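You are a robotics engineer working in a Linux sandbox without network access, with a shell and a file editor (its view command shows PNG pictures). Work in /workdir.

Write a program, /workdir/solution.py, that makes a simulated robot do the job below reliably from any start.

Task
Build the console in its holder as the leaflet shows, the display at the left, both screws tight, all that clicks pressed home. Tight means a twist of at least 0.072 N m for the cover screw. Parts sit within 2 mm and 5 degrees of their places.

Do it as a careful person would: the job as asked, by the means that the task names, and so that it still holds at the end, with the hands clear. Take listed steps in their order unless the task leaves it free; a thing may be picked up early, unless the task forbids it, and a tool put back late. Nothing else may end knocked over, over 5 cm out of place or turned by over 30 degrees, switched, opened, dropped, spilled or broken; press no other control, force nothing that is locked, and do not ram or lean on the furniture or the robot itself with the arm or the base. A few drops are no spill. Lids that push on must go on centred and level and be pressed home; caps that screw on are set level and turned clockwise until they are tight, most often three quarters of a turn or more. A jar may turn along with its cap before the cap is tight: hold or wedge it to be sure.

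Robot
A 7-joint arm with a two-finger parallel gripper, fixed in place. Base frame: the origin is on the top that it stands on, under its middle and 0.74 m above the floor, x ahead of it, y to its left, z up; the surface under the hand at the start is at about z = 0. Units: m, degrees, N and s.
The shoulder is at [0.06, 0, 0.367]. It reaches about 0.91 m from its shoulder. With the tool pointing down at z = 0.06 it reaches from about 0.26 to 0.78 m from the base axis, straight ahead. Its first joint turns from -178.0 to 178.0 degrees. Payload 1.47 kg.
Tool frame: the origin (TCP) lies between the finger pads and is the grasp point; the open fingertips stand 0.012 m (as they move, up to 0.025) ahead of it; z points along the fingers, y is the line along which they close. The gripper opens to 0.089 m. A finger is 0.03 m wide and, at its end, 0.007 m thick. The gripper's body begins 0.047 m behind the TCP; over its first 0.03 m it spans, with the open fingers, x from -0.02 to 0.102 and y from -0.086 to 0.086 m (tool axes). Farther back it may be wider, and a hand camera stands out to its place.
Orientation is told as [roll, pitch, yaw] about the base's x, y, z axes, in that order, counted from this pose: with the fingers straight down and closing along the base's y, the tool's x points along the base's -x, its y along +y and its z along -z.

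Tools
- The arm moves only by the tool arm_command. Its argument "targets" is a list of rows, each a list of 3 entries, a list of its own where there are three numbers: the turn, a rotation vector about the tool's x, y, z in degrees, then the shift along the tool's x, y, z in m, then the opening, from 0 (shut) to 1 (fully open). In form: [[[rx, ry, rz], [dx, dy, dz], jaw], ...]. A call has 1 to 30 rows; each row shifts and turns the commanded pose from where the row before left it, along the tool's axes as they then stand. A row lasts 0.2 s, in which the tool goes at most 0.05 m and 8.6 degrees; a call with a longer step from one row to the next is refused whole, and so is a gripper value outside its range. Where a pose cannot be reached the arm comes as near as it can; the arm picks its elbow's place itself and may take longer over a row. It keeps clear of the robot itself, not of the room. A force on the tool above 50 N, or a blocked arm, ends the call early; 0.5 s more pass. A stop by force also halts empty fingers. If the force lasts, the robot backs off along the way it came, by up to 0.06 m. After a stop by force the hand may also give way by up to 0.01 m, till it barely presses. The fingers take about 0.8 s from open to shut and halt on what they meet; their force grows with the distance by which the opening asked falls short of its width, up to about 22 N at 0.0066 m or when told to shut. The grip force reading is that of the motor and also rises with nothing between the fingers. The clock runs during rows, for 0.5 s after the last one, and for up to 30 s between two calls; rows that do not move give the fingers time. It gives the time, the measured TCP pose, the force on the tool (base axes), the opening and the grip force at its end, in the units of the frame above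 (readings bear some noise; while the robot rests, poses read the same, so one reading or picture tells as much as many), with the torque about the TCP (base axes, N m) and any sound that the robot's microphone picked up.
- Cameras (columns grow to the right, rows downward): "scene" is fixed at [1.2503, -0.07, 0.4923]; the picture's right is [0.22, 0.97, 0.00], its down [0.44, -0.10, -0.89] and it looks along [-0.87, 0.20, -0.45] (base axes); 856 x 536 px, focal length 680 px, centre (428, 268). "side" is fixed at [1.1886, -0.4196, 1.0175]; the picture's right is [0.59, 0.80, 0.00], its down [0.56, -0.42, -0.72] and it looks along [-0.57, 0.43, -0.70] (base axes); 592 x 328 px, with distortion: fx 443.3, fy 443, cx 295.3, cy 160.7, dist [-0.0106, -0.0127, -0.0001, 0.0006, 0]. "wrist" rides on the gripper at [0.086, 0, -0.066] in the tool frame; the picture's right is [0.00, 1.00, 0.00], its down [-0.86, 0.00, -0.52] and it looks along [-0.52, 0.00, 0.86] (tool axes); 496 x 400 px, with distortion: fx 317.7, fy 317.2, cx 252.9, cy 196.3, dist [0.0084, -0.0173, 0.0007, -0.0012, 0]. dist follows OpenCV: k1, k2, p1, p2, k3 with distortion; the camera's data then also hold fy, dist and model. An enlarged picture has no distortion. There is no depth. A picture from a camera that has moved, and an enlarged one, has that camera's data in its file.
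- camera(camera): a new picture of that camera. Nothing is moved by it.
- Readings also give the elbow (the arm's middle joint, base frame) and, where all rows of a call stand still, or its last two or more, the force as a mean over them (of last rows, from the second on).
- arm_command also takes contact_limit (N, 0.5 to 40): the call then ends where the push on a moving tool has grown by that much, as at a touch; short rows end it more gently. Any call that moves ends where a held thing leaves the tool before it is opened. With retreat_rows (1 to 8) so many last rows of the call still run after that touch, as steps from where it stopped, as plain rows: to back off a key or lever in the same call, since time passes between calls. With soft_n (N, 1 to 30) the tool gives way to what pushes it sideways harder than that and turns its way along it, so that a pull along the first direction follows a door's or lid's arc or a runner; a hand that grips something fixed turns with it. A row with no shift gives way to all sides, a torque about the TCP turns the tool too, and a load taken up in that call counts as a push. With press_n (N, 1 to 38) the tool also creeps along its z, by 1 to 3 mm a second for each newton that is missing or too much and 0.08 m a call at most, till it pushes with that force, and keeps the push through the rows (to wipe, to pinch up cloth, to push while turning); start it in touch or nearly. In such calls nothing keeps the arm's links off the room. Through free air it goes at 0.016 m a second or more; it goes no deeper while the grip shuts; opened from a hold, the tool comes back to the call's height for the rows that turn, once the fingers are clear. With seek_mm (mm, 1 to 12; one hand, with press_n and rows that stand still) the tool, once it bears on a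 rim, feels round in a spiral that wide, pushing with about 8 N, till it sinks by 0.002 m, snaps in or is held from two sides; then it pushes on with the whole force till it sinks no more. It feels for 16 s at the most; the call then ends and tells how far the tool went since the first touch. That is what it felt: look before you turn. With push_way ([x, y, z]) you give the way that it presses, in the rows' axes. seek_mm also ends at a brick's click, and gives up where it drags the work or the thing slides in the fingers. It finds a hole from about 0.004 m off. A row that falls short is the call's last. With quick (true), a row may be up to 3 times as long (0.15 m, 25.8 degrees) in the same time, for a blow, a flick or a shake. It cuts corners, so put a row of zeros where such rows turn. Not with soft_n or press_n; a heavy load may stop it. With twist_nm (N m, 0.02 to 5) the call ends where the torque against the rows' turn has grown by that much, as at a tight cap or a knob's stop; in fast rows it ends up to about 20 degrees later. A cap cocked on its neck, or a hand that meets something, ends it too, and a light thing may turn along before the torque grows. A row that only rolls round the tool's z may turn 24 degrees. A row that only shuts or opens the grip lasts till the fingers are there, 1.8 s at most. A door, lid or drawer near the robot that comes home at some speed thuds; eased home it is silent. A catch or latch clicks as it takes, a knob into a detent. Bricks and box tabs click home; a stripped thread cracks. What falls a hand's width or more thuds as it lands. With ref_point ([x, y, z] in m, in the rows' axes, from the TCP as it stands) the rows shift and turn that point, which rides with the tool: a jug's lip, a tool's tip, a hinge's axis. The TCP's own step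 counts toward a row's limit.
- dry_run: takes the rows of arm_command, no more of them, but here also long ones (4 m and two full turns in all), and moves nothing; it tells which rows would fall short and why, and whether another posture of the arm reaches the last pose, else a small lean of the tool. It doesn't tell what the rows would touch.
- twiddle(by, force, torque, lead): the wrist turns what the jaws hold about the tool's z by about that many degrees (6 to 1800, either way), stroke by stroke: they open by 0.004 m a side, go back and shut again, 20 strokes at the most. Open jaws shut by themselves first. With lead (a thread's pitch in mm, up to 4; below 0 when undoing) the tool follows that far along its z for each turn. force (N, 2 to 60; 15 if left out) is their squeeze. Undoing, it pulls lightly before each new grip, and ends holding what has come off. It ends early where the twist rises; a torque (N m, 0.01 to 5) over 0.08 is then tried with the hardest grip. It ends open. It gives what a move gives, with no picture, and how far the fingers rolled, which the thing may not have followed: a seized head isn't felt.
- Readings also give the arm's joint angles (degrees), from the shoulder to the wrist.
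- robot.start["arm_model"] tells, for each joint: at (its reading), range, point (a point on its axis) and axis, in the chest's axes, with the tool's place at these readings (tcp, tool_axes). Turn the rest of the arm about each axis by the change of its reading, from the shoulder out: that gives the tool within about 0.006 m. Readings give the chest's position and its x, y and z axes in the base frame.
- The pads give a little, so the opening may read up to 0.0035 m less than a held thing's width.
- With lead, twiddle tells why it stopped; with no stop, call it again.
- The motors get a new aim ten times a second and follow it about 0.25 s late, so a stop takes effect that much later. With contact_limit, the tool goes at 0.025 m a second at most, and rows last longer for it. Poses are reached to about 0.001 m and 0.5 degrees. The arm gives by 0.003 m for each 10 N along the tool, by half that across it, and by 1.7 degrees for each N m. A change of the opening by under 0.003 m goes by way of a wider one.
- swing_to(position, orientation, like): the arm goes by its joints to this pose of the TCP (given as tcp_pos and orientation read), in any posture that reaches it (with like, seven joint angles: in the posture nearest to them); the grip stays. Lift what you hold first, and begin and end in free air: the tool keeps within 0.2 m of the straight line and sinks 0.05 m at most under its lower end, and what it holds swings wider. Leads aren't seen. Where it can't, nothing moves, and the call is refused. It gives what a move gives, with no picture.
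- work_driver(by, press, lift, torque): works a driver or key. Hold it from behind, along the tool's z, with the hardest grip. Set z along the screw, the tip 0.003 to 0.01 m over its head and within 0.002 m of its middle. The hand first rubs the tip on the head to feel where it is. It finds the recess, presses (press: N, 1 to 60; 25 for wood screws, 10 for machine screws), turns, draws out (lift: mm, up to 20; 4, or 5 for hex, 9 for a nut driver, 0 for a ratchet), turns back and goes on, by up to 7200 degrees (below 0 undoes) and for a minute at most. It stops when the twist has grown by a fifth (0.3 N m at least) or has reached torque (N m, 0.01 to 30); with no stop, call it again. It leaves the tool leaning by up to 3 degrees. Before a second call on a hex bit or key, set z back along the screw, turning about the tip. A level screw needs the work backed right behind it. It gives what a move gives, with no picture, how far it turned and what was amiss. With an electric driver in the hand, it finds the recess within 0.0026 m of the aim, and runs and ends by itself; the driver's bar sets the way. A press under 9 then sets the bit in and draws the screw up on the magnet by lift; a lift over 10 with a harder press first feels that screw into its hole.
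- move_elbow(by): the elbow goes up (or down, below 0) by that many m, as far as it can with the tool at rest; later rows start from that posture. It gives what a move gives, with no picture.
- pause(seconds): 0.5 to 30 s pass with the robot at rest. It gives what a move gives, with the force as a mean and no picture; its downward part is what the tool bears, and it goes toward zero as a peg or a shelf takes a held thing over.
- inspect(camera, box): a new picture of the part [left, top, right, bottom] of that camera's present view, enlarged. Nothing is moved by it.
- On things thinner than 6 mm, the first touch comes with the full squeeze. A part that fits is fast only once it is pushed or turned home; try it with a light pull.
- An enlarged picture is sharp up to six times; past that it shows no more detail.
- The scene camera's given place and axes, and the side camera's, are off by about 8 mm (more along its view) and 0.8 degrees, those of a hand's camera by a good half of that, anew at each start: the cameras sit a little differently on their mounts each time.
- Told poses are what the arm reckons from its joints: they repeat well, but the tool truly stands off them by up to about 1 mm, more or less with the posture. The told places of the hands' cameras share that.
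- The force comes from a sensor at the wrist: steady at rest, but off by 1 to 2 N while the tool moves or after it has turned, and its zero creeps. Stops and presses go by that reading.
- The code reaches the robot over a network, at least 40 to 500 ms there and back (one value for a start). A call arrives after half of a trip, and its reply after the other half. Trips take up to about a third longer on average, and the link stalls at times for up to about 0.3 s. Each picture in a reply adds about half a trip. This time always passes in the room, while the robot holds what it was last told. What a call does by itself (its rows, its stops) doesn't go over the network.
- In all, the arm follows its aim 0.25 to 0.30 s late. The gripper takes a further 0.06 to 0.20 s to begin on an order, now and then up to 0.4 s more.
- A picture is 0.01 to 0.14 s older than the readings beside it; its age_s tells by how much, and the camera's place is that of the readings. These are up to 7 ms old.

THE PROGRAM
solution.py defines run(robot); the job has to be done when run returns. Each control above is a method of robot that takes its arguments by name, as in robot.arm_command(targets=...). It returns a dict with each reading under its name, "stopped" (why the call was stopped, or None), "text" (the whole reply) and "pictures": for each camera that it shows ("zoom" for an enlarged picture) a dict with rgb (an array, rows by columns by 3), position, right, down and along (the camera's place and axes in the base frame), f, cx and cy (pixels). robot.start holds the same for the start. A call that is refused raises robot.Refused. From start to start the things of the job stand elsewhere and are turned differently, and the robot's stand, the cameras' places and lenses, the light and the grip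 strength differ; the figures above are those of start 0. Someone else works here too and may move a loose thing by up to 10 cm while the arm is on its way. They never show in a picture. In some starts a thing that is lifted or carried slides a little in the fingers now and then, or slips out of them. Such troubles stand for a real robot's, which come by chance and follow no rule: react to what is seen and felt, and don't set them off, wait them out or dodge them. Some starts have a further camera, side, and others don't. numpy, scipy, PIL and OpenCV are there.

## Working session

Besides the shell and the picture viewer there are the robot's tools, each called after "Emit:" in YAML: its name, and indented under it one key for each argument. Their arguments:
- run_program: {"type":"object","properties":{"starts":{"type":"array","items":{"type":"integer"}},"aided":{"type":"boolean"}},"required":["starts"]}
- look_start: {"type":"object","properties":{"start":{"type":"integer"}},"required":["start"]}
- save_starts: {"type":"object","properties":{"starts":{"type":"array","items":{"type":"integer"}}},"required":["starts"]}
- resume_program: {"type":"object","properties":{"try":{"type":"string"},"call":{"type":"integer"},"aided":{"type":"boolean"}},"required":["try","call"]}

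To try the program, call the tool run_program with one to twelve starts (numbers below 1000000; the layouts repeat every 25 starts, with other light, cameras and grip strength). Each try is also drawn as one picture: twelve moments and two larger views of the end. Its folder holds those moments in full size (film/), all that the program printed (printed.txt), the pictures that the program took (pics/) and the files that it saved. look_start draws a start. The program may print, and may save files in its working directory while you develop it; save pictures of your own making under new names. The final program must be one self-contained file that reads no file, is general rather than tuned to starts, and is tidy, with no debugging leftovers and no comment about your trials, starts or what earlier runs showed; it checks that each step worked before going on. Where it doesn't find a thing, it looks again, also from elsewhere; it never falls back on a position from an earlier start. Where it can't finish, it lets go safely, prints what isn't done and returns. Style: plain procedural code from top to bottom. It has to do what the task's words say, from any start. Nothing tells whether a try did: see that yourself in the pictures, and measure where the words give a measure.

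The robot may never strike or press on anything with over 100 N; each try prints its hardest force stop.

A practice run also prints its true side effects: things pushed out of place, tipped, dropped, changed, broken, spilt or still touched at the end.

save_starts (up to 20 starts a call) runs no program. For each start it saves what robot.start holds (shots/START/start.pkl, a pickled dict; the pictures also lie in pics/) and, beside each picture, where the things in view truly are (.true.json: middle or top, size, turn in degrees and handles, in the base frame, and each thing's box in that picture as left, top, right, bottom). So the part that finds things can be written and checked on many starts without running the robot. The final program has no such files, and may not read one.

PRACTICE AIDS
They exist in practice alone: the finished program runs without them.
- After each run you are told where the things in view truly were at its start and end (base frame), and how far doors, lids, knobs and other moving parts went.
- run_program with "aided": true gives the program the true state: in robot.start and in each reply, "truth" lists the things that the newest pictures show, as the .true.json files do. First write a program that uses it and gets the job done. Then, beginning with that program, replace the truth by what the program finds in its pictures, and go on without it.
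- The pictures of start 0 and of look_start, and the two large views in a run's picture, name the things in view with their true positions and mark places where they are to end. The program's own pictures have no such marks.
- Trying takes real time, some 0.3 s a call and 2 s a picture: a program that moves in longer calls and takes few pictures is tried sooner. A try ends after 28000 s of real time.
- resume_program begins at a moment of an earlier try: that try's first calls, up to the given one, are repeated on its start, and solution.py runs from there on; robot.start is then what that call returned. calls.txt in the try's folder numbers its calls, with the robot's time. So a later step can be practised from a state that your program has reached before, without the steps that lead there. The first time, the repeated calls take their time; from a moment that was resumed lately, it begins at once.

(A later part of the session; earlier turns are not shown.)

Emit:
run_program:
  starts: [137,138,125,142,127,131,144,129]

```text
start 137: the program ran to its end; ended at 610 s after 628 calls; force stops 0; side effects: none; picture: runs/049_start137/film.png
truly, at the start (base frame, m): console shell middle [0.265, 0.412, 0.013], turned 1.0 degrees; display board middle [0.313, 0.076, 0.008], turned -65.0 degrees; key board middle [-0.031, 0.256, 0.017], turned -104.0 degrees; console cover middle [0.586, 0.377, 0.013], turned 3.0 degrees; green button middle [0.668, 0.206, 0.011], turned -65.0 degrees; yellow button middle [0.477, 0.085, 0.011], turned -32.0 degrees; red button middle [0.494, 0.173, 0.011], turned -150.0 degrees; cover screw middle [0.525, 0.137, 0.009], turned 84.0 degrees; cover screw middle [0.616, 0.148, 0.009], turned -4.0 degrees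; beeper middle [0.12, 0.35, 0.008], turned 32.0 degrees; display window middle [0.199, 0.277, 0.005], turned -102.0 degrees; speed knob middle [0.442, 0.127, 0.008], turned -131.0 degrees; safety tag middle [0.61, 0.215, 0.012], turned -148.0 degrees; console leaflet middle [0.349, 0.61, 0.133], turned 1.0 degrees
truly, at the end (base frame, m): console shell middle [0.42, 0.25, 0.021], turned 0.0 degrees; display board middle [0.352, 0.249, 0.023], turned 0.0 degrees; key board middle [0.456, 0.249, 0.032], turned 0.0 degrees; console cover middle [0.42, 0.249, 0.03], turned 0.0 degrees; green button middle [0.42, 0.249, 0.033], turned -80.0 degrees; yellow button middle [0.441, 0.249, 0.033], turned -47.0 degrees; red button middle [0.462, 0.249, 0.033], turned -180.0 degrees; cover screw middle [0.296, 0.25, 0.037], turned 69.0 degrees; cover screw middle [0.544, 0.25, 0.037], turned -19.0 degrees; beeper middle [0.523, 0.25, 0.019], turned -42.0 degrees; display window middle [0.199, 0.277, 0.005], turned -102.0 degrees; speed knob middle [0.442, 0.127, 0.008], turned -131.0 degrees; safety tag middle [0.61, 0.215, 0.012], turned -148.0 degrees; cross screwdriver middle [0.416, 0.337, 0.009], turned 152.0 degrees; console leaflet middle [0.349, 0.61, 0.133], turned 1.0 degrees
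Stopped because the driver was not found. Not done: tightening the screws, window, knob, safety tag.
calls 628 time 607 cpu 76 odd 4

start 138: the program ran to its end; ended at 1321 s after 1079 calls; force stops 0; side effects: none; picture: runs/049_start138/film.png
truly, at the start (base frame, m): console shell middle [0.538, -0.077, 0.013], turned 153.0 degrees; display board middle [0.817, -0.049, 0.008], turned 164.0 degrees; key board middle [0.596, -0.349, 0.017], turned -127.0 degrees; console cover middle [0.321, -0.305, 0.013], turned 172.0 degrees; green button middle [0.161, -0.197, 0.011], turned 140.0 degrees; yellow button middle [0.216, -0.151, 0.011], turned -176.0 degrees; red button middle [0.294, -0.175, 0.011], turned -30.0 degrees; cover screw middle [0.26, -0.068, 0.009], turned -166.0 degrees; cover screw middle [0.118, -0.235, 0.017], turned 180.0 degrees; beeper middle [0.809, -0.166, 0.008], turned 48.0 degrees; display window middle [0.74, -0.355, 0.005], turned -37.0 degrees; speed knob middle [0.428, -0.396, 0.008], turned -100.0 degrees; safety tag middle [0.285, -0.104, 0.012], turned 60.0 degrees
truly, at the end (base frame, m): console shell middle [0.479, -0.199, 0.021], turned 180.0 degrees; display board middle [0.547, -0.199, 0.023], turned 180.0 degrees; key board middle [0.443, -0.199, 0.032], turned 180.0 degrees; console cover middle [0.479, -0.199, 0.029], turned 180.0 degrees; green button middle [0.479, -0.199, 0.033], turned -161.0 degrees; yellow button middle [0.458, -0.199, 0.033], turned -131.0 degrees; red button middle [0.437, -0.199, 0.033], turned -15.0 degrees; cover screw middle [0.603, -0.2, 0.032], turned 175.0 degrees; cover screw middle [0.355, -0.199, 0.032], turned -121.0 degrees; display window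 middle [0.547, -0.199, 0.039], turned 0.0 degrees; speed knob middle [0.411, -0.199, 0.046], turned -55.0 degrees; safety tag middle [0.378, -0.199, 0.049], turned 0.0 degrees; cross screwdriver middle [0.229, -0.4, 0.015], turned 0.0 degrees; console leaflet middle [0.473, -0.559, 0.133], turned -178.0 degrees
The console is built.
calls 1079 time 1321 cpu 84 odd 0

start 125: the program ran to its end; ended at 1260 s after 843 calls; force stops 0; side effects: none; picture: runs/049_start125/film.png
truly, at the start (base frame, m): console shell middle [0.235, 0.291, 0.013], turned -93.0 degrees; display board middle [0.158, 0.011, 0.008], turned 71.0 degrees; key board middle [0.357, -0.05, 0.017], turned 45.0 degrees; console cover middle [0.538, 0.21, 0.013], turned -4.0 degrees; green button middle [0.707, 0.077, 0.011], turned -99.0 degrees; yellow button middle [0.581, -0.098, 0.011], turned 97.0 degrees; red button middle [0.588, 0.297, 0.011], turned 78.0 degrees; cover screw middle [0.798, 0.135, 0.017], turned 0.0 degrees; cover screw middle [0.72, 0.155, 0.009], turned -165.0 degrees; beeper middle [0.442, 0.045, 0.008], turned -129.0 degrees; display window middle [0.066, 0.275, 0.005], turned -83.0 degrees; speed knob middle [0.763, 0.081, 0.008], turned 44.0 degrees; safety tag middle [0.583, 0.006, 0.012], turned 49.0 degrees; cross screwdriver middle [0.754, 0.289, 0.015], turned 178.0 degrees
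truly, at the end (base frame, m): console shell middle [0.47, 0.1, 0.021], turned 0.0 degrees; display board middle [0.402, 0.1, 0.023], turned 0.0 degrees; key board middle [0.506, 0.099, 0.032], turned 0.0 degrees; console cover middle [0.47, 0.1, 0.029], turned 0.0 degrees; green button middle [0.47, 0.1, 0.033], turned -99.0 degrees; yellow button middle [0.491, 0.099, 0.033], turned 112.0 degrees; red button middle [0.512, 0.099, 0.033], turned 48.0 degrees; cover screw middle [0.594, 0.1, 0.032], turned -34.0 degrees; cover screw middle [0.346, 0.101, 0.032], turned 160.0 degrees; display window middle [0.402, 0.1, 0.039], turned -180.0 degrees; speed knob middle [0.538, 0.099, 0.046], turned 44.0 degrees; safety tag middle [0.571, 0.1, 0.049], turned 0.0 degrees; cross screwdriver middle [0.755, 0.288, 0.015], turned 177.0 degrees; console leaflet middle [0.516, 0.465, 0.133], turned -2.0 degrees
The console is built.
calls 843 time 1260 cpu 48 odd 0

start 142: the program ran to its end; ended at 1338 s after 912 calls; force stops 0; side effects: none; picture: runs/049_start142/film.png
truly, at the start (base frame, m): console shell middle [0.641, -0.315, 0.013], turned 168.0 degrees; display board middle [0.502, 0.06, 0.008], turned -123.0 degrees; key board middle [0.494, -0.069, 0.017], turned 4.0 degrees; console cover middle [0.183, -0.273, 0.013], turned 180.0 degrees; green button middle [0.277, -0.06, 0.011], turned 99.0 degrees; yellow button middle [0.151, -0.204, 0.011], turned 11.0 degrees; red button middle [0.347, -0.068, 0.011], turned 90.0 degrees; cover screw middle [0.116, -0.189, 0.009], turned 92.0 degrees; beeper middle [0.595, -0.177, 0.008], turned 69.0 degrees; display window middle [0.844, -0.113, 0.005], turned 124.0 degrees; speed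 knob middle [0.17, -0.142, 0.008], turned -87.0 degrees; safety tag middle [0.402, -0.338, 0.012], turned 122.0 degrees
truly, at the end (base frame, m): console shell middle [0.38, -0.15, 0.021], turned 180.0 degrees; display board middle [0.447, -0.15, 0.023], turned 180.0 degrees; key board middle [0.343, -0.149, 0.032], turned 180.0 degrees; console cover middle [0.379, -0.149, 0.029], turned 180.0 degrees; green button middle [0.379, -0.149, 0.033], turned 126.0 degrees; yellow button middle [0.358, -0.149, 0.033], turned 71.0 degrees; red button middle [0.337, -0.149, 0.033], turned 105.0 degrees; cover screw middle [0.256, -0.15, 0.032], turned -136.0 degrees; display window middle [0.447, -0.149, 0.039], turned 180.0 degrees; speed knob middle [0.311, -0.149, 0.046], turned -36.0 degrees; safety tag middle [0.278, -0.149, 0.049], turned -180.0 degrees; cross screwdriver middle [0.106, -0.346, 0.015], turned -4.0 degrees; console leaflet middle [0.407, -0.509, 0.133], turned 180.0 degrees
The console is built.
calls 912 time 1338 cpu 56 odd 5

start 127: the program ran to its end; ended at 1600 s after 1398 calls; force stops 0; side effects: none; picture: runs/049_start127/film.png
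truly, at the start (base frame, m): console shell middle [0.198, 0.435, 0.013], turned 5.0 degrees; display board middle [0.352, 0.054, 0.008], turned -173.0 degrees; key board middle [0.243, 0.342, 0.017], turned -170.0 degrees; console cover middle [0.633, 0.373, 0.013], turned -1.0 degrees; green button middle [0.429, 0.33, 0.011], turned -152.0 degrees; yellow button middle [0.639, 0.279, 0.011], turned 26.0 degrees; red button middle [0.716, 0.219, 0.011], turned -97.0 degrees; cover screw middle [0.748, 0.285, 0.017], turned 0.0 degrees; cover screw middle [0.653, 0.217, 0.009], turned -17.0 degrees; beeper middle [0.313, 0.171, 0.008], turned 121.0 degrees; display window middle [-0.006, 0.281, 0.005], turned 55.0 degrees; speed knob middle [0.521, 0.132, 0.008], turned -89.0 degrees; safety tag middle [0.712, 0.171, 0.012], turned -43.0 degrees; console leaflet middle [0.398, 0.592, 0.133], turned 0.0 degrees; cross screwdriver middle [0.708, 0.452, 0.015], turned -179.0 degrees
truly, at the end (base frame, m): console shell middle [0.42, 0.25, 0.021], turned 0.0 degrees; display board middle [0.351, 0.25, 0.023], turned 0.0 degrees; key board middle [0.455, 0.251, 0.032], turned 0.0 degrees; console cover middle [0.419, 0.25, 0.029], turned 0.0 degrees; green button middle [0.419, 0.251, 0.033], turned 149.0 degrees; yellow button middle [0.44, 0.251, 0.033], turned -4.0 degrees; red button middle [0.461, 0.251, 0.033], turned -112.0 degrees; cover screw middle [0.544, 0.25, 0.032], turned -37.0 degrees; beeper middle [0.523, 0.25, 0.019], turned 91.0 degrees; display window middle [0.351, 0.25, 0.039], turned 0.0 degrees; speed knob middle [0.487, 0.251, 0.046], turned -104.0 degrees; safety tag middle [0.52, 0.25, 0.049], turned 1.0 degrees; cross screwdriver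 middle [0.708, 0.459, 0.012], turned -179.0 degrees; console leaflet middle [0.398, 0.592, 0.133], turned 0.0 degrees
The console is built.
calls 1398 time 1600 cpu 149 odd 13

start 131: the program ran to its end; ended at 1159 s after 833 calls; force stops 0; side effects: none; picture: runs/049_start131/film.png
truly, at the start (base frame, m): console shell middle [0.496, 0.113, 0.013], turned -49.0 degrees; display board middle [0.374, 0.086, 0.008], turned -148.0 degrees; key board middle [0.316, -0.144, 0.017], turned 52.0 degrees; console cover middle [0.664, -0.171, 0.013], turned -46.0 degrees; green button middle [0.52, -0.01, 0.011], turned 104.0 degrees; yellow button middle [0.625, -0.366, 0.011], turned 89.0 degrees; red button middle [0.641, -0.008, 0.011], turned 169.0 degrees; cover screw middle [0.591, -0.393, 0.009], turned -158.0 degrees; cover screw middle [0.465, -0.388, 0.009], turned -86.0 degrees; beeper middle [0.333, 0.194, 0.008], turned 140.0 degrees; display window middle [0.199, 0.029, 0.005], turned 5.0 degrees; speed knob middle [0.606, -0.271, 0.008], turned -59.0 degrees; safety tag middle [0.382, -0.184, 0.012], turned -33.0 degrees
truly, at the end (base frame, m): console shell middle [0.474, -0.12, 0.021], turned -45.0 degrees; display board middle [0.425, -0.072, 0.023], turned -45.0 degrees; key board middle [0.498, -0.145, 0.032], turned -45.0 degrees; console cover middle [0.473, -0.12, 0.029], turned -45.0 degrees; green button middle [0.473, -0.12, 0.033], turned 59.0 degrees; yellow button middle [0.488, -0.135, 0.033], turned 74.0 degrees; red button middle [0.503, -0.15, 0.033], turned 154.0 degrees; cover screw middle [0.561, -0.208, 0.032], turned 167.0 degrees; beeper middle [0.546, -0.193, 0.019], turned 71.0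 degrees; display window middle [0.425, -0.072, 0.039], turned -45.0 degrees; speed knob middle [0.521, -0.168, 0.046], turned -74.0 degrees; safety tag middle [0.545, -0.192, 0.049], turned -45.0 degrees; cross screwdriver middle [0.74, -0.107, 0.015], turned 136.0 degrees; console leaflet middle [0.813, 0.047, 0.133], turned -49.0 degrees
The console is built.
calls 833 time 1159 cpu 50 odd 1

start 144: the program ran to its end; ended at 1359 s after 842 calls; force stops 0; side effects: none; picture: runs/049_start144/film.png
truly, at the start (base frame, m): console shell middle [0.254, 0.345, 0.013], turned 31.0 degrees; display board middle [0.239, 0.087, 0.008], turned -169.0 degrees; key board middle [0.213, 0.001, 0.017], turned 178.0 degrees; console cover middle [0.622, 0.317, 0.013], turned -2.0 degrees; green button middle [0.631, 0.089, 0.011], turned 44.0 degrees; yellow button middle [0.667, 0.176, 0.011], turned -15.0 degrees; red button middle [0.703, 0.213, 0.011], turned -169.0 degrees; cover screw middle [0.747, 0.125, 0.009], turned 156.0 degrees; cover screw middle [0.707, 0.153, 0.009], turned -125.0 degrees; beeper middle [0.027, 0.325, 0.008], turned 67.0 degrees; display window middle [0.48, 0.049, 0.005], turned -98.0 degrees; speed knob middle [0.427, 0.316, 0.008], turned 92.0 degrees; safety tag middle [0.451, 0.266, 0.012], turned 134.0 degrees; console leaflet middle [0.479, 0.562, 0.133], turned 3.0 degrees
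truly, at the end (base frame, m): console shell middle [0.469, 0.2, 0.021], turned 0.0 degrees; display board middle [0.401, 0.199, 0.023], turned 0.0 degrees; key board middle [0.505, 0.2, 0.032], turned 0.0 degrees; console cover middle [0.469, 0.199, 0.029], turned 0.0 degrees; green button middle [0.469, 0.199, 0.033], turned 29.0 degrees; yellow button middle [0.49, 0.2, 0.033], turned -30.0 degrees; red button middle [0.511, 0.2, 0.033], turned 176.0 degrees; cover screw middle [0.593, 0.2, 0.032], turned 36.0 degrees; display window middle [0.401, 0.199, 0.039], turned -180.0 degrees; speed knob middle [0.537, 0.2, 0.046], turned 47.0 degrees; safety tag middle [0.57, 0.199, 0.049], turned 179.0 degrees; cross screwdriver middle [0.752, 0.394, 0.015], turned -179.0 degrees; console leaflet middle [0.479, 0.562, 0.133], turned 3.0 degrees
The console is built.
calls 842 time 1359 cpu 46 odd 0

start 129: the program ran to its end; ended at 1272 s after 947 calls; force stops 0; side effects: none; picture: runs/049_start129/film.png
truly, at the start (base frame, m): console shell middle [0.467, -0.379, 0.013], turned 128.0 degrees; display board middle [0.605, -0.015, 0.008], turned 110.0 degrees; key board middle [0.8, -0.288, 0.017], turned 102.0 degrees; console cover middle [0.263, -0.049, 0.013], turned 131.0 degrees; green button middle [0.394, 0.078, 0.011], turned -153.0 degrees; yellow button middle [0.407, -0.179, 0.011], turned 17.0 degrees; red button middle [0.312, 0.124, 0.011], turned 56.0 degrees; cover screw middle [0.299, 0.09, 0.009], turned 173.0 degrees; cover screw middle [0.341, 0.18, 0.009], turned 145.0 degrees; beeper middle [0.669, -0.447, 0.008], turned 24.0 degrees; display window middle [0.607, -0.316, 0.005], turned -171.0 degrees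; speed knob middle [0.49, 0.038, 0.008], turned -144.0 degrees; safety tag middle [0.519, 0.145, 0.012], turned 132.0 degrees; cross screwdriver middle [0.191, -0.135, 0.015], turned -40.0 degrees
truly, at the end (base frame, m): console shell middle [0.445, -0.092, 0.021], turned 135.0 degrees; display board middle [0.492, -0.14, 0.023], turned 135.0 degrees; key board middle [0.419, -0.066, 0.032], turned 135.0 degrees; console cover middle [0.444, -0.092, 0.029], turned 135.0 degrees; green button middle [0.444, -0.092, 0.033], turned 147.0 degrees; yellow button middle [0.429, -0.077, 0.033], turned 2.0 degrees; red button middle [0.414, -0.062, 0.033], turned -34.0 degrees; cover screw middle [0.357, -0.004, 0.032], turned 51.0 degrees; beeper middle [0.372, -0.019, 0.019], turned 10.0 degrees; display window middle [0.492, -0.14, 0.039], turned 135.0 degrees; speed knob middle [0.396, -0.044, 0.046], turned 169.0 degrees; safety tag middle [0.373, -0.02, 0.049], turned 135.0 degrees; cross screwdriver middle [0.193, -0.138, 0.008], turned -41.0 degrees; console leaflet middle [0.192, -0.346, 0.133], turned 133.0 degrees
The console is built.
calls 947 time 1272 cpu 59 odd 7
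```

```bash
cd /workdir; for r in runs/049_*; do echo $r; grep '!' $r/trace.txt | cut -c1-120 | sed 's/  */ /g' | tr '\n' ';'; echo; done; sed -n '/ tighten_screws/,$p' runs/049_start137/trace.txt | grep -v "refine\|travel\|panorama" | sed 's/   */ /g' | cut -c1-170 | head -70
```

```text
runs/049_start125

runs/049_start127
 66 62.3 !STOP swing_to the held thing left the tool; the commanded pose is now the measured one; 66 62.3 !travel failed -64 [34.6, 19.4, 0.1, 135.6, 0.0, 25.3, 34.5] <419.1 249.4 101.6 y0.3 t0.2>; 192 171.6 !STOP swing_to the held thing left the tool; the commanded pose is now the measured one; 192 171.6 !travel failed -190 [43.2, 18.8, 1.3, 136.4, -1.5, 25.0, -36.1] <369.3 303.9 102.0 y81.8 t0.2>; 462 483.8 !STOP swing_to the held thing left the tool; the commanded pose is now the measured one; 462 483.8 !travel failed -459 [43.3, -7.1, 3.8, 134.9, -2.2, 58.3, -101.0] <326.3 275.2 261.6 y149.3 t6.6>; 942 1080.0 !travel failed -941 [111.3, 50.3, -5.8, 93.7, -36.1, 82.5, 151.1] <80.7 461.3 96.2 y-24.6 t57.9>; 943 1080.8 !STOP swing_to the held thing left the tool; the commanded pose is now the measured one; 983 1118.5 !REFUSED swing_to it found no way there; nothing moved; 984 1121.9 !STOP arm_command stopped in row 14: the held thing left the tool; the commanded pose is now the mea; 984 1121.9 !travel failed -980 [101.5, 33.8, 9.2, 102.2, -42.2, 86.3, 85.6] <55.3 459.8 187.1 y54.0 t51.8>;1302 1497.9 !STOP arm_command stopped in row 3: the held thing left the tool; the commanded pose is now the measur;1302 1497.9 !travel failed -1301 [96.5, -0.6, 6.9, 166.0, -0.4, 14.6, 48.4] <-6.0 278.8 102.0 y55.3 t0.1>;
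runs/049_start129
 290 322.3 !STOP arm_command stopped in row 6: the held thing left the tool; the commanded pose is now the me; 290 322.3 !travel failed -289 [-7.8, -1.1, -11.0, 167.5, -1.0, 13.6, 31.2] <324.3 -89.0 99.5 y-49.1 t0.0>; 698 928.7 !REFUSED swing_to it found no way there; nothing moved; 721 963.5 !REFUSED swing_to it found no way there; nothing moved; 826 1141.9 !STOP swing_to the held thing left the tool; the commanded pose is now the measured one; 826 1141.9 !heard: thud; 826 1141.9 !travel failed -823 [70.0, 39.8, -5.4, 97.1, -40.1, 82.7, 142.8] <397.5 353.6 170.9 y-57.3 t55.0>;
runs/049_start131
 367 414.4 !REFUSED swing_to it found no way there; nothing moved;
runs/049_start137
 337 425.2 !heard: thud; 338 426.4 !STOP swing_to the held thing left the tool; the commanded pose is now the measured one; 338 426.4 !heard: thud; 338 426.4 !travel failed -334 [39.5, 31.0, 2.3, 75.5, 26.2, 104.7, 41.1] <352.3 411.3 346.0 y0.6 t41.2>;
runs/049_start138

runs/049_start142
 46 31.7 !travel failed -46 [-18.3, 26.5, 0.2, 127.4, -0.1, 26.1, -18.1] <510.5 -147.6 85.8 y-0.0 t0.0>; 357 451.0 !STOP swing_to the held thing left the tool; the commanded pose is now the measured one; 357 451.0 !travel failed -355 [-60.7, 10.6, -1.0, 149.0, 1.2, 20.4, -86.9] <236.6 -328.5 104.1 y24.1 t0.2>; 358 451.9 !STOP swing_to the held thing left the tool; the commanded pose is now the measured one; 424 522.6 !REFUSED swing_to it found no way there; nothing moved;
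runs/049_start144

 295 363.7 tighten_screws 
 295 363.7 fetch driver ((<-70.0 0.0 26.3 y-0.0 t58.0> 33 0))
 295 363.7 relocate driver ((<-70.0 0.0 26.3 y-0.0 t58.0> 33 0))
 295 363.7 plan_move driver -> ((<699.5 471.7 -0.0 y-173.4 t0.0> <26.5 0.0 30.4 y180.0 t32.0> 6) <336.3 380.2 0.0 y-20.8 t0.0>)
 295 363.7 take driver <699.5 471.7 -0.0 y-173.4 t0.0> <26.5 0.0 30.4 y180.0 t32.0> 6
 296 366.2 approach driver <699.5 471.7 -0.0 y-173.4 t0.0> <26.5 0.0 30.4 y180.0 t32.0>
 299 369.3 close_fit driver <699.5 471.7 -0.0 y-173.4 t0.0> ()[62] -> (<701.2 472.1 -1.7 y-173.5 t0.0> 0.936)
 301 371.4 close_fit driver <701.2 472.1 -1.7 y-173.5 t0.0> ( )[62, 63] -> (<701.1 471.9 -1.6 y-173.5 t0.0> 0.888)
 301 371.4 approach -> <701.1 471.9 -1.6 y-173.5 t0.0>
 305 376.6 take -> True F[0.2 0.1 0.4] w6.0
 305 376.6 set_down <336.3 380.2 0.0 y-20.8 t0.0>
 310 385.6 check_grip 
 310 385.6 check_grip -> None [ 3.4 0.4 44.3 0.1 147.8 -0.1]
 310 385.6 lower <360.9 370.5 35.6 y159.1 t32.2> -> None F[ 0.4 1.1 -0.9] w6.0
 319 396.6 release <336.3 380.2 0.0 y-20.8 t0.0> -> None F[ 0.3 1.3 -1.3] w14.9
 321 399.6 set_down -> True
 321 399.6 relocate -> None
 321 399.6 take driver <336.3 380.2 0.0 y-20.8 t0.0> <-70.0 0.0 26.3 y-0.0 t58.0> 33
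 323 402.0 approach driver <336.3 380.2 0.0 y-20.8 t0.0> <-70.0 0.0 26.3 y-0.0 t58.0>
 328 411.8 close_fit driver <336.3 380.2 0.0 y-20.8 t0.0> ()[66] -> (<339.0 379.9 -0.6 y-21.4 t0.0> 0.927)
 330 413.8 close_fit driver <339.0 379.9 -0.6 y-21.4 t0.0> ( )[66, 67] -> (<339.1 380.0 -0.7 y-21.4 t0.0> 0.921)
 330 413.8 approach -> <339.1 380.0 -0.7 y-21.4 t0.0>
 334 419.3 take -> True F[0.4 0.1 0.4] w33.2
 334 419.3 fetch -> None
 334 419.3 line_up_driver 
 334 419.3 tip_driver -42 4 <273.8 406.0 25.8 y-21.1 t58.2>
 334 419.3 tipping_site -42 (24.2 4) <273.8 406.0 25.8 y-21.1 t58.2> -> <295.0 407.0 0.0 y-0.0 t42.0>
 337 425.2 !heard: thud
 338 426.4 !STOP swing_to the held thing left the tool; the commanded pose is now the measured one
 338 426.4 !heard: thud
 338 426.4 tip_driver -> False
 338 426.4 line_up_driver -> False
 338 426.4 fetch driver ((<-70.0 0.0 26.3 y-0.0 t58.0> 33 0))
 338 426.4 look_near driver
 364 438.3 unknown: ['driver']
 364 438.3 fit_fallen ( ) driver <314.6 412.0 280.7 y176.1 t80.7> -> (<383.7 363.7 1.8 y148.7 t2.5> 0.422)
 364 438.3 look_near -> (None None)
 376 454.2 unknown: ['driver']
 388 460.9 unknown: ['driver']
 400 469.6 unknown: ['driver']
 412 476.1 unknown: ['driver']
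 424 482.7 unknown: ['driver']
 436 489.8 unknown: ['driver']
 448 496.1 unknown: ['driver']
 460 503.4 unknown: ['driver']
 472 509.8 unknown: ['driver']
 484 518.0 unknown: ['driver']
 484 518.0 look_near driver
 508 530.0 unknown: ['driver']
 508 530.0 fit_fallen ( ) driver <314.6 412.0 280.7 y176.1 t80.7> -> (<463.1 320.5 5.7 y-20.4 t5.5> 0.423)
 508 530.0 look_near -> (None None)
 520 544.4 unknown: ['driver']
 532 551.0 unknown: ['driver']
 544 558.1 unknown: ['driver']
 556 564.7 unknown: ['driver']
 568 572.0 unknown: ['driver']
 580 578.4 unknown: ['driver']
 592 585.6 unknown: ['driver']
 604 593.5 unknown: ['driver']
 616 600.1 unknown: ['driver']
 628 606.9 unknown: ['driver']
```

```bash
cd /workdir && cat src/g_find.py; cat dev/v3.py; sed -n '/ tighten_screws/,$p' runs/049_start137/trace.txt | grep "panorama\|refine driver" | head -12 | sed 's/   */ /g'
```

```text
# ---------------------------------------------------------------- finding the things

TABLE_TINT = np.array([0.88, 1.0, 0.87], np.float32)
FITS = 0.55
DOUBLES = {"safety tag": "red button", "red button": "safety tag", "display board": "key board", "key board": "display board",
           "cover": "shell", "shell": "cover"}

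# Where the camera looks from: bearing from the holder's, distance from the shoulder, height, and the hand's lean.
OVERVIEWS = [(0, 530, 580, 33), (33, 530, 580, 24), (-33, 530, 580, 24)]
FURTHER_VIEWS = [(-30, 430, 340, 5), (25, 430, 340, 5), (60, 440, 480, 15), (25, 680, 480, 42), (-20, 680, 480, 42),
                 (-60, 440, 480, 15), (0, 560, 400, 12)]


def bearing_of(pose):
    return np.degrees(np.arctan2(pose[1, 3] - SHOULDER[1], pose[0, 3] - SHOULDER[0]))


def roll_of(tool):
    """How far the hand is rolled from having its camera on the side away from the robot."""
    return abs(wrap(yaw_of(tool) - bearing_of(tool)))


def vantage(bearing, distance, height, lean):
    """The tool's pose that puts the camera there; with a lean of 31 degrees it looks straight down."""
    return upright(*SHOULDER[:2], height, bearing) @ upright(distance, 0, 0, 180) @ DOWN @ turn(y=lean) @ shift(-86, 0, 66)


def panorama(rig):
    """The hand camera's whole view, pieced together from nine enlarged pictures."""
    whole = look(rig)
    size, zoom = np.array(whole["rgb"].shape[1::-1]), 2.75
    rough = cv2.resize(whole["light"], None, fx=zoom, fy=zoom, interpolation=cv2.INTER_LINEAR)
    view = dict(whole, f=whole["f"] * zoom, centre=(whole["centre"] + 0.5) * zoom - 0.5)
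    total, weights = 1e-4 * rough, np.full_like(rough, 1e-4)
    for corner in [(u, v) for u in (0, 0.32, 0.64) for v in (0, 0.32, 0.64)]:
        flat = (np.add(corner, [[0], [0.36]]) * size - whole["centre"]) / whole["f"]
        tile = look(rig, apply(whole["pose"], 100 * np.c_[flat, [1, 1]]))
        scale = view["f"] / tile["f"]
        onto = np.c_[np.diag(scale), view["centre"] - scale * tile["centre"]]
        rows, columns = (np.clip(np.minimum(np.arange(n), np.arange(n)[::-1]) - 2, 0, 40) for n in tile["rgb"].shape[:2])
        weight = cv2.warpAffine(np.outer(rows, columns).astype(np.float32), onto, rough.shape[1::-1])[..., None]
        light = cv2.warpAffine(tile["light"], onto, rough.shape[1::-1], flags=cv2.INTER_CUBIC)
        gain = cv2.blur(rough * weight + 1, (151, 151)) / cv2.blur(light * weight + 1, (151, 151))
        total, weights = total + weight * light * gain, weights + weight
    light = np.clip(total / weights, 0, 255)
    return dict(view, light=light, rgb=light.astype(np.uint8))


def blue_frame(view):
    """The pose of the blue patch that has the size of the holder's rim, or None."""
    red, green, blue = cv2.split(view["light"] + 8)
    blueness = blue / (0.7 * red + 0.3 * green)
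    pose, least = None, 50.0
    for level in np.median(blueness) * np.array([1.2, 1.35, 1.5, 1.75]):
        mask = (blueness > level).astype(np.uint8)
        for contour in cv2.findContours(cv2.morphologyEx(mask, cv2.MORPH_CLOSE, np.ones((3, 3))), cv2.RETR_EXTERNAL,
                                        cv2.CHAIN_APPROX_SIMPLE)[0]:
            points = on_level(view, contour[:, 0], HOLDER_FLOOR + 3)
            middle, sides, angle = cv2.minAreaRect(points[:, :2].astype(np.float32))
            misfit = abs(max(sides) - 283) + abs(min(sides) - 66)
            if misfit < least and length(middle) < 900:
                pose, least = upright(*middle, HOLDER_FLOOR, angle + 90 * (sides[1] > sides[0])), misfit
    return pose


def find_leaflet(holder, views):
    """The leaflet's pose and how well it fits. It stands beside the holder, facing it."""
    fits = []
    for view in views:
        for side in (holder, holder @ turn(z=180)):
            poses = [side @ upright(0, 270, -HOLDER_FLOOR, yaw) for yaw in np.arange(-7.5, 8, 1.5)]
            pose = search(LEAFLET, poses, [view], (260, 70, 0), side, grain=4.0)[0]
            pose = search(LEAFLET, [pose @ turn(z=yaw) for yaw in np.arange(-1, 1.1, 0.5)], [view], (8, 8, 0), grain=1.0)[0]
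            fits.append(refine(LEAFLET, pose, views, (5, 5, 1, 0.5, 0.1, 2), reach=3))
    return max(fits, key=lambda fit: fit[1])


def colour_maps(rig, view):
    """How much each pixel looks like each kind of thing, with the light judged by the table's colour."""
    around = apply(rig["holder"], [(x, y, -HOLDER_FLOOR) for x in range(-400, 401, 8) for y in range(-160, 221, 8)])
    around = around[inside(view, pixels(view, around)) & ~hidden(around, view["pose"][:3, 3], view["hiders"])]
    smooth = cv2.GaussianBlur(view["light"], (0, 0), 1.2) + 3
    if len(around) > 600:
        colours = sample(smooth, pixels(view, around))
        greenness = colours[:, 1] / colours.sum(1)
        rig["table colour"] = np.median(colours[greenness > np.percentile(greenness, 35)], 0)
    red, green, blue = cv2.split(smooth * (TABLE_TINT / rig["table colour"]))
    greenness = 2 * green / (red + blue) - 1
    tone = np.log(smooth + 20)
    tone -= cv2.GaussianBlur(tone, (0, 0), 3)
    edges = np.sqrt(sum(cv2.Sobel(tone, -1, u, 1 - u, scale=0.125) ** 2 for u in (0, 1)).sum(2))
    edges = cv2.GaussianBlur(edges, (0, 0), 1)
    plain = (greenness > 0.08) & (greenness < 0.25) & (np.abs(red - blue) < 0.15 * green) & (green > 0.3)
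    edges /= np.percentile(edges, 30)
    maps = {"red": (red > 1.6 * green) & (red > 1.6 * blue), "yellow": (green > 1.5 * blue) & (red > 1.5 * blue),
            "green": (green > 1.35 * red) & (green > 1.15 * blue), "blue": (blue > 1.4 * red) & (blue > 1.15 * green),
            "grey": (greenness < 0.075) & (np.abs(red - blue) < 0.25 * green), "dark": (greenness < 0.11) & (green < 0.6),
            "handle": (greenness < 0.075) & (red > 0.95 * blue), "orange": (red > 1.25 * green) & (green > 1.15 * blue),
            "table": plain & (edges < 2.5),
            "busy": np.clip(edges / 5 - 0.5, 0, 1), "hazy": np.clip((0.15 - greenness) / 0.1, -0.5, 1) + 0.5 * (edges > 2.5)}
    return {colour: likeness.astype(np.float16) for colour, likeness in maps.items()}


def fill_outline(mask, view, points, value):
    cv2.fillConvexPoly(mask, cv2.convexHull(np.round(pixels(view, points)).astype(np.int32)), value)


def open_table(rig, view):
    """A mask of where the view shows the table's top, less the fixtures. Widens what is known of the table's outline."""
    rows, columns = view["rgb"].shape[:2]
    grid = np.stack(np.meshgrid(np.arange(2, columns, 4), np.arange(2, rows, 4)), -1)
    points = on_level(view, grid, 0.5).reshape(-1, 3)
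    fixtures = [(STAND, np.eye(4)), *rig["fixtures"].values()]
    shown = ~hidden(points, view["pose"][:3, 3], view["hiders"] + fixtures) & (length(points[:, :2] - SHOULDER[:2]) < 950)
    shown = shown.reshape(grid.shape[:2]).astype(np.uint8)
    bare = cv2.blur(sample(np.float32(view["colours"]["table"]), grid) * shown, (9, 9)) > 0.9
    count, labels, stats, _ = cv2.connectedComponentsWithStats(bare.astype(np.uint8))
    bare = cv2.dilate((bare & (stats[labels, cv2.CC_STAT_AREA] > 400)).astype(np.uint8), np.ones((9, 9)))
    known = np.r_[rig["table"], points[bare.ravel() > 0, :2]]
    rig["table"] = cv2.convexHull(known.astype(np.float32))[:, 0]
    return cv2.resize(cv2.erode(shown, np.ones((3, 3))), (columns, rows), interpolation=cv2.INTER_NEAREST)


def likely_places(view, likeness, size):
    """Poses at which a patch of this size stands out from its surroundings, each with its score."""
    cell = max(1.0, size[1] / 13)
    rows, columns = likeness.shape
    span = np.clip(on_level(view, [(0, 0), (columns, 0), (0, rows), (columns, rows)], 0)[:, :2], -900, 1000)
    grid = np.stack(np.meshgrid(*[np.arange(low, high, cell) for low, high in zip(span.min(0), span.max(0))]), -1)
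    uv = pixels(view, np.dstack([grid, np.full(grid.shape[:2], 0.6 * size[2])]))
    plan = sample(cv2.GaussianBlur(likeness, (0, 0), cell / 2), uv) * inside(view, uv)
    steps = np.arange(-int((size[0] / 2 + 20) / cell), int((size[0] / 2 + 20) / cell) + 1) * cell
    yaws, scores = np.arange(0, 180, 180 if size[0] == size[1] else 5 if size[0] > 150 else 10), []
    for yaw in np.radians(yaws):
        local = (steps + 1j * steps[:, None]) * np.exp(-1j * yaw)
        beyond = np.maximum(np.abs(local.real) - size[0] / 2, np.abs(local.imag) - size[1] / 2)
        patch, ring = beyond < -0.06 * size[1], (beyond > 5) & (beyond < 12)
        scores.append(cv2.filter2D(plan, -1, (patch / patch.sum() - ring / ring.sum()).astype(np.float32)))
    score, best, places = np.max(scores, 0), np.argmax(scores, 0), []
    while len(places) < 5 and score.max() > 0.15:
        peak = np.unravel_index(score.argmax(), score.shape)
        places.append((score[peak], upright(*grid[peak], 0, yaws[best[peak]])))
        taken = cv2.boxPoints(((float(peak[1]), float(peak[0])), (1.2 * np.array(size[:2]) + 16) / cell, float(yaws[best[peak]])))
        cv2.fillConvexPoly(score, np.round(taken).astype(np.int32), 0)
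    return places


def shown_share(view, name, pose):
    """The share of a part's top that the view takes in."""
    long, wide, high = PARTS[name]["size"]
    top = apply(pose, [(x, y, high) for x in np.linspace(-long / 2, long / 2, 9) for y in (-wide / 2, 0, wide / 2)])
    return np.mean(inside(view, pixels(view, top)) & ~hidden(top, view["pose"][:3, 3], view["hiders"]))


def swivels(name, swivel, grain):
    """Turns of a part by up to that much either way, in steps that move its ends by about the grain."""
    step = np.degrees(2.6 * grain / PARTS[name]["size"][0])
    count = int(swivel / step) if PARTS[name]["period"] else 0
    return [turn(z=index * step) for index in range(-count, count + 1)]


def either_way(name, pose):
    return [pose, pose @ turn(z=180)] if PARTS[name]["period"] == 360 else [pose]


def match(name, guesses, view, span, swivel):
    """Fits a part that stands near one of the guesses; gives its pose and the share of its outline that is met."""
    shape, size, period = (PARTS[name][key] for key in ("shape", "size", "period"))
    fits, grain = [], max(0.5, size[0] / 200)
    for guess in guesses:
        pose = search(shape, [guess @ spin for spin in swivels(name, swivel, grain)], [view], (*span, 0), guess, grain=grain)[0]
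        fits.append(refine(shape, pose, [view], (3, 3, 0.01, 0.01, 0.01, 3 if period else 0.01), reach=2.4 * grain))
    return max(fits, key=lambda fit: fit[1])


def unaccounted(rig, view):
    """A mask of where the view shows the table and none of the known things."""
    mask = np.zeros_like(view["open"])
    rim = np.concatenate([np.linspace(a, b, 20) for a, b in zip(rig["table"], np.roll(rig["table"], 1, 0))])
    fill_outline(mask, view, np.c_[rim, 0 * rim[:, 0]], 1)
    for name, pose in rig["poses"].items():
        fill_outline(mask, view, corners(PARTS[name]["size"], pose, 2.5), 0)
    return mask * view["open"]


def credit(rig, view, name, pose, share):
    """How far a fit can be believed: less if it is cut off or was looked for there in vain, not if its double fits better."""
    if name in DOUBLES and share > FITS:
        if match(DOUBLES[name], either_way(name, pose), view, (10, 6), 90 if name == "red button" else 2)[1] > share:
            return 0.0
    misses = sum(other == PARTS[name]["size"] and length((pose - place)[:2, 3]) < 8 for other, place in rig["misses"])
    return share * min(1, shown_share(view, name, pose) / (0.7 if name == "driver" else 0.9)) * 0.85 ** misses


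def sightings(rig, views, name):
    """Fits of a part at the places where the views show something like it."""
    size, places, fits = PARTS[name]["size"], [], []
    for view in views:
        likeness = np.float32(view["colours"][PARTS[name]["colour"]]) * unaccounted(rig, view)
        places += [(*place, view) for place in likely_places(view, likeness, (100, 30, 28) if name == "driver" else size)]
    for _, guess, view in sorted(places, key=lambda place: -place[0])[:5 if size[0] > 100 else 8]:
        if name == "driver":
            fits += [(view, *match(name, [handle @ shift(53)], view, (22, 16), 12)) for handle in either_way(name, guess)]
        else:
            swivel = 90 if size[0] < 30 else 3 + 800 / size[0]
            fits.append((view, *match(name, either_way(name, guess), view, 5 + np.array(size[:2]) / 7, swivel)))
    for x in (-17, 17) if name in SCREWS and "screw block" in rig["poses"] else ():
        hole = rig["poses"]["screw block"] @ shift(x, 0, 8)
        for view in views if all(length((pose - hole)[:2, 3]) > 6 for pose in rig["poses"].values()) else ():
            if sample(np.float32(view["colours"]["blue"]), pixels(view, apply(hole, circle(0, 0, 17, 3)[0][1]))).mean() < 0.35:
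                fits.append((view, *match(name, [hole], view, (2.5, 2.5), 0)))
    return [(pose, credit(rig, view, name, pose, share)) for view, pose, share in fits
            if gaps_to([(HOLDER_BULK, rig["holder"])], part_points(name), [pose]).min() > -2]


def forms_of(rig, name):
    """The ways in which a part may lie: one that has been lost from sight may have toppled."""
    return [name, "toppled " + name] if name in rig["last seen"] and "toppled " + name in PARTS else [name]


def known_form(rig, name):
    return next((form for form in forms_of(rig, name) if form in rig["poses"]), None)


def spot_parts(rig, views):
    """Enters the parts that these views show on the table and whose places are not known."""
    for view in views:
        view["colours"] = colour_maps(rig, view)
        view["open"] = open_table(rig, view)
    for name in THINGS:
        if not known_form(rig, name):
            fits = [(form, *fit) for form in forms_of(rig, name) for fit in sightings(rig, views, form)]
            form, pose, share = max(fits, key=lambda fit: fit[2], default=(name, None, 0.0))
            if share > FITS:
                rig["poses"][form] = pose


def shapes_near(rig, name, pose):
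    """What may hide some of a part that has this pose."""
    return [(HOLDER, rig["holder"])] + [
        (PARTS[other]["shape"], place) for other, place in rig["poses"].items()
        if other != name and length((place - pose)[:2, 3]) < (PARTS[name]["size"][0] + PARTS[other]["size"][0]) / 2 + 20]


def landing_places(rig, view, name, last):
    """Guesses at a fallen part's pose: under where it was last seen, and on patches of its colour near there."""
    colour, size = ("orange", (100, 30, 28)) if name == "driver" else (PARTS[name]["colour"], PARTS[name]["size"])
    likeness = np.float32(view["colours"][colour])
    for other, pose in rig["poses"].items():
        if PARTS[other]["colour"] == colour:
            fill_outline(likeness, view, corners(PARTS[other]["size"], pose), 0)
    patches = [pose for _, pose in likely_places(view, likeness, size) if length((pose - last)[:2, 3]) < 170][:2]
    return [upright(*last[:2, 3], 0, yaw_of(last))] + [
        pose @ shift(53 * (name == "driver")) for patch in patches for pose in either_way(name, patch)]


def rests_on_things(rig, name, pose):
    """Whether a part at this pose is off the table's top, and touches what is known without sinking into it."""
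    points = np.concatenate([item[1] for item in PARTS[name]["shape"] if item[0] == "edge"])
    things = [(TABLE, np.eye(4)), (HOLDER_BULK[:1], shift(z=-2) @ rig["holder"])] + [
        ([item for item in shape if item[0] == "solid"], place) for shape, place in shapes_near(rig, name, pose)]
    raised = corners(PARTS[name]["size"], pose)[::2, 2].max() > 2.5
    return raised and -2.2 < gaps_to(things, points, [pose]).min() < 2 + PARTS[name]["size"][0] / 20


def fit_fallen(rig, views, name, last):
    """Fits a part that may lie askew on top of other things to two views; gives its pose and how far it can be believed."""
    shape, size, period = (PARTS[name][key] for key in ("shape", "size", "period"))
    grain, span, coarse = np.clip(size[0] / 50, 0.9, 2.3), 8 + size[0] / 10, []
    rolls, pitches = ([0], range(-5, 6)) if name == "driver" else (range(-30, 31, 15) if name in THINGS else [0], range(-2, 3))
    for guess in landing_places(rig, views[0], name, last):
        for tilt in [turn(roll, pitch * min(15, 1000 / size[0])) for roll in rolls for pitch in pitches]:
            poses = [guess @ spin @ shift(z=20) @ tilt for spin in swivels(name, 90 if size[0] < 30 else 7 + 800 / size[0], grain)]
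            coarse.append(search(shape, poses, views, (span, span, 8), np.diag([1, 1, 3]), grain=grain))
    fits = []
    for pose, _ in sorted(coarse, key=lambda fit: -fit[1])[:20]:
        shaded = [dict(view, hiders=view["hiders"] + shapes_near(rig, name, pose)) for view in views]
        for reach in (2.4 * grain, 1.2):
            pose, share = refine(shape, pose, shaded, (3, 3, 4, 8, 8, 3 if period else 0.01), reach=reach)
        fits.append((pose, credit(rig, shaded[0], name, pose, share * rests_on_things(rig, name, pose))))
    return max(fits, key=lambda fit: fit[1])


def view_from(rig, bearing, distance, height, lean):
    """A list with the panorama from that vantage; empty if the arm cannot get there."""
    if not travel(rig, vantage(bearing, distance, height, lean)):
        return []
    if rig["opening"] < WIDE_OPEN:
        set_fingers(rig, WIDE_OPEN)
    if not rig["finger sights"]:
        calibrate_mount(rig)
    return [panorama(rig)]


def holder_bearing(rig):
    glimpses = [blue_frame(make_view(picture)) for picture in rig["robot"].start["pictures"].values()]
    for bearing in [bearing_of(pose) for pose in glimpses if pose is not None] + [0, 35, -35]:
        if abs(bearing) < 90 and travel(rig, vantage(bearing, *OVERVIEWS[0][1:])):
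            pose = blue_frame(look(rig))
            if pose is not None:
                return bearing_of(pose)
    raise RuntimeError("the holder was not found")


def measure_holder(rig, sights):
    """Looks closely at both ends of the holder, which also settles how the camera sits on the hand."""
    ends = set()
    for x, roll, back in ((-130, 0, 0), (130, 0, 50), (130, 70, 0), (-130, 70, 40)):
        end = rig["holder"] @ shift(x)
        if travel(rig, min((end @ upright(0, 0, 78, yaw) @ DOWN @ shift(-back) for yaw in (roll, roll + 180)), key=roll_of)):
            view = look(rig, corners((30, 63, 6), end, 5))
            pose = search(HOLDER, [rig["holder"]], [view], (5, 5, 4), end, grain=0.4)[0]
            pose, share = refine(HOLDER, pose, [view], (2, 2, 2, 0.5, 0.5, 0.5), end)
            if share > 0.6:
                sights.append((view, HOLDER, pose))
                ends.add(x)
    if len(ends) < 2:
        raise RuntimeError("the holder could not be measured")
    rig["holder"] = polish_mount(rig, sights + 3 * rig["finger sights"], rig["holder"])


def survey(rig):
    """Finds the holder, the leaflet that tells its left from its right, and the parts."""
    move(rig, [shift(z=70) @ rig["aim"]], settle=0)
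    bearing = holder_bearing(rig)
    views = [view for aside, *rest in OVERVIEWS for view in view_from(rig, bearing + aside, *rest)]
    views = [dict(view, pose=view["tool"] @ rig["mount"]) for view in views]
    fits = [(*refine(HOLDER, pose, [view], (5, 5, 0.5, 0.01, 0.01, 2), reach=2.5), view)
            for view, pose in zip(views, map(blue_frame, views)) if pose is not None]
    if not fits or not rig["finger sights"]:
        raise RuntimeError("the hand camera gave no clear picture of the holder and the fingers")
    holder, _, overview = max(fits, key=lambda fit: fit[1])
    leaflet, share = find_leaflet(holder, views)
    if share < 0.45:
        raise RuntimeError("the leaflet was not found")
    rig["holder"] = holder if holder[:3, 0] @ leaflet[:3, 0] > 0 else holder @ turn(z=180)
    rig["fixtures"] = {"holder": (HOLDER_BULK, holder), "leaflet": (LEAFLET_BULK, leaflet), "wall": (WALL, leaflet)}
    measure_holder(rig, [(overview, HOLDER, rig["holder"])])
    spot_parts(rig, [dict(view, pose=view["tool"] @ rig["mount"]) for view in views])
    for aside, *rest in FURTHER_VIEWS:
        if len(rig["poses"]) < len(THINGS):
            spot_parts(rig, view_from(rig, bearing + aside, *rest))
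    screws = {name: rig["poses"][name] for name in SCREWS if name in rig["poses"]}
    rig["poses"].update(zip(screws, sorted(screws.values(), key=lambda pose: length(pose[:2, 3] - SHOULDER[:2]))))


def look_near(rig, name):
    """Looks from two sides at the place where a part was last seen, for it on the table or on top of other things."""
    last = rig["last seen"][name]
    distance, bearing = length(last[:2, 3] - SHOULDER[:2]), bearing_of(last)
    eye = np.clip(distance + 40, 440, 680)
    lean, aside = 31 + np.degrees(np.arctan2(distance - eye, 480)), np.copysign(np.degrees(140 / eye), bearing)
    views = view_from(rig, bearing, eye, 400, lean) + view_from(rig, bearing - aside, eye, 400, lean)
    spot_parts(rig, views)
    form, fits = known_form(rig, name), [(None, None, FITS + 0.15)]
    if form:
        pose = rig["poses"].pop(form)
        share = refine(PARTS[form]["shape"], pose, views, (3, 3, 1, 0.01, 0.01, 1), reach=1.2)[1]
        fits = [(form, pose, share + 0.06)] if share > FITS - 0.03 else fits
    if len(views) == 2 and fits[0][2] < 0.8:
        fits += [(form, *fit_fallen(rig, views, form, last)) for form in forms_of(rig, name)]
    form, pose, _ = max(fits, key=lambda fit: fit[2])
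    if form:
        rig["poses"][form] = pose


def locate(rig, name):
    """Looks for a part whose place is not known: where it was last seen, all over the table, and all that once more.

    Gives the form in which it lies.
    """
    for _ in range(2):
        if name in rig["last seen"] and not known_form(rig, name):
            look_near(rig, name)
        for aside, *rest in OVERVIEWS + FURTHER_VIEWS:
            if not known_form(rig, name):
                spot_parts(rig, view_from(rig, bearing_of(rig["holder"]) + aside, *rest))
        if known_form(rig, name):
            return known_form(rig, name)
        rig["misses"].clear()
    raise RuntimeError(f"the {name} was not found")


"""v3.py COLS SCALE FIT RUN:i,j RUN:k"""
import sys; AA=sys.argv[1:]; sys.argv=['x']
exec(open('/workdir/dev/v2.py').read())
V=[dict(v,run=a.split(':')[0]) for a in AA[3:] for v in logof(a.split(':')[0],'^('+a.split(':')[1].replace(',','|')+'):')]; sc=float(AA[1])
ims=[overlay(v,[(shape_of(n),T) for n,T in v['fits']] if AA[2]=='1' else [],max(1,int(sc)),.7) for v in V]
ims=[cv2.resize(i,ims[0].shape[1::-1],interpolation=cv2.INTER_AREA) for i in ims]
save(ims,int(AA[0]),min(sc,1),labels=[f"{v['run']} {v['i']}:{v['tag']}" for v in V])
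 305 376.6 refine driver [64] 0.96 [0.05, 0.24, 0.0, -0.0, 0.01, 0.1]
 310 385.6 refine driver [65] 0.69 [0.12, 0.18, -0.48, 0.02, -1.01, 0.05]
 310 385.6 refine driver [65] 0.92 [0.4, 0.16, 2.11, -0.01, -0.96, -0.06]
 334 419.3 refine driver [68] 0.78 [0.24, 0.23, -0.0, -0.0, -0.06, -0.01]
 352 433.0 panorama 69
 364 438.3 panorama 70
 376 454.2 panorama 71
 388 460.9 panorama 72
 400 469.6 panorama 73
 412 476.1 panorama 74
 424 482.7 panorama 75
 436 489.8 panorama 76
```

```bash
cd /workdir && python dev/v3.py 2 0.7 0 049_start137:69,70
```

```text
(no output)
```

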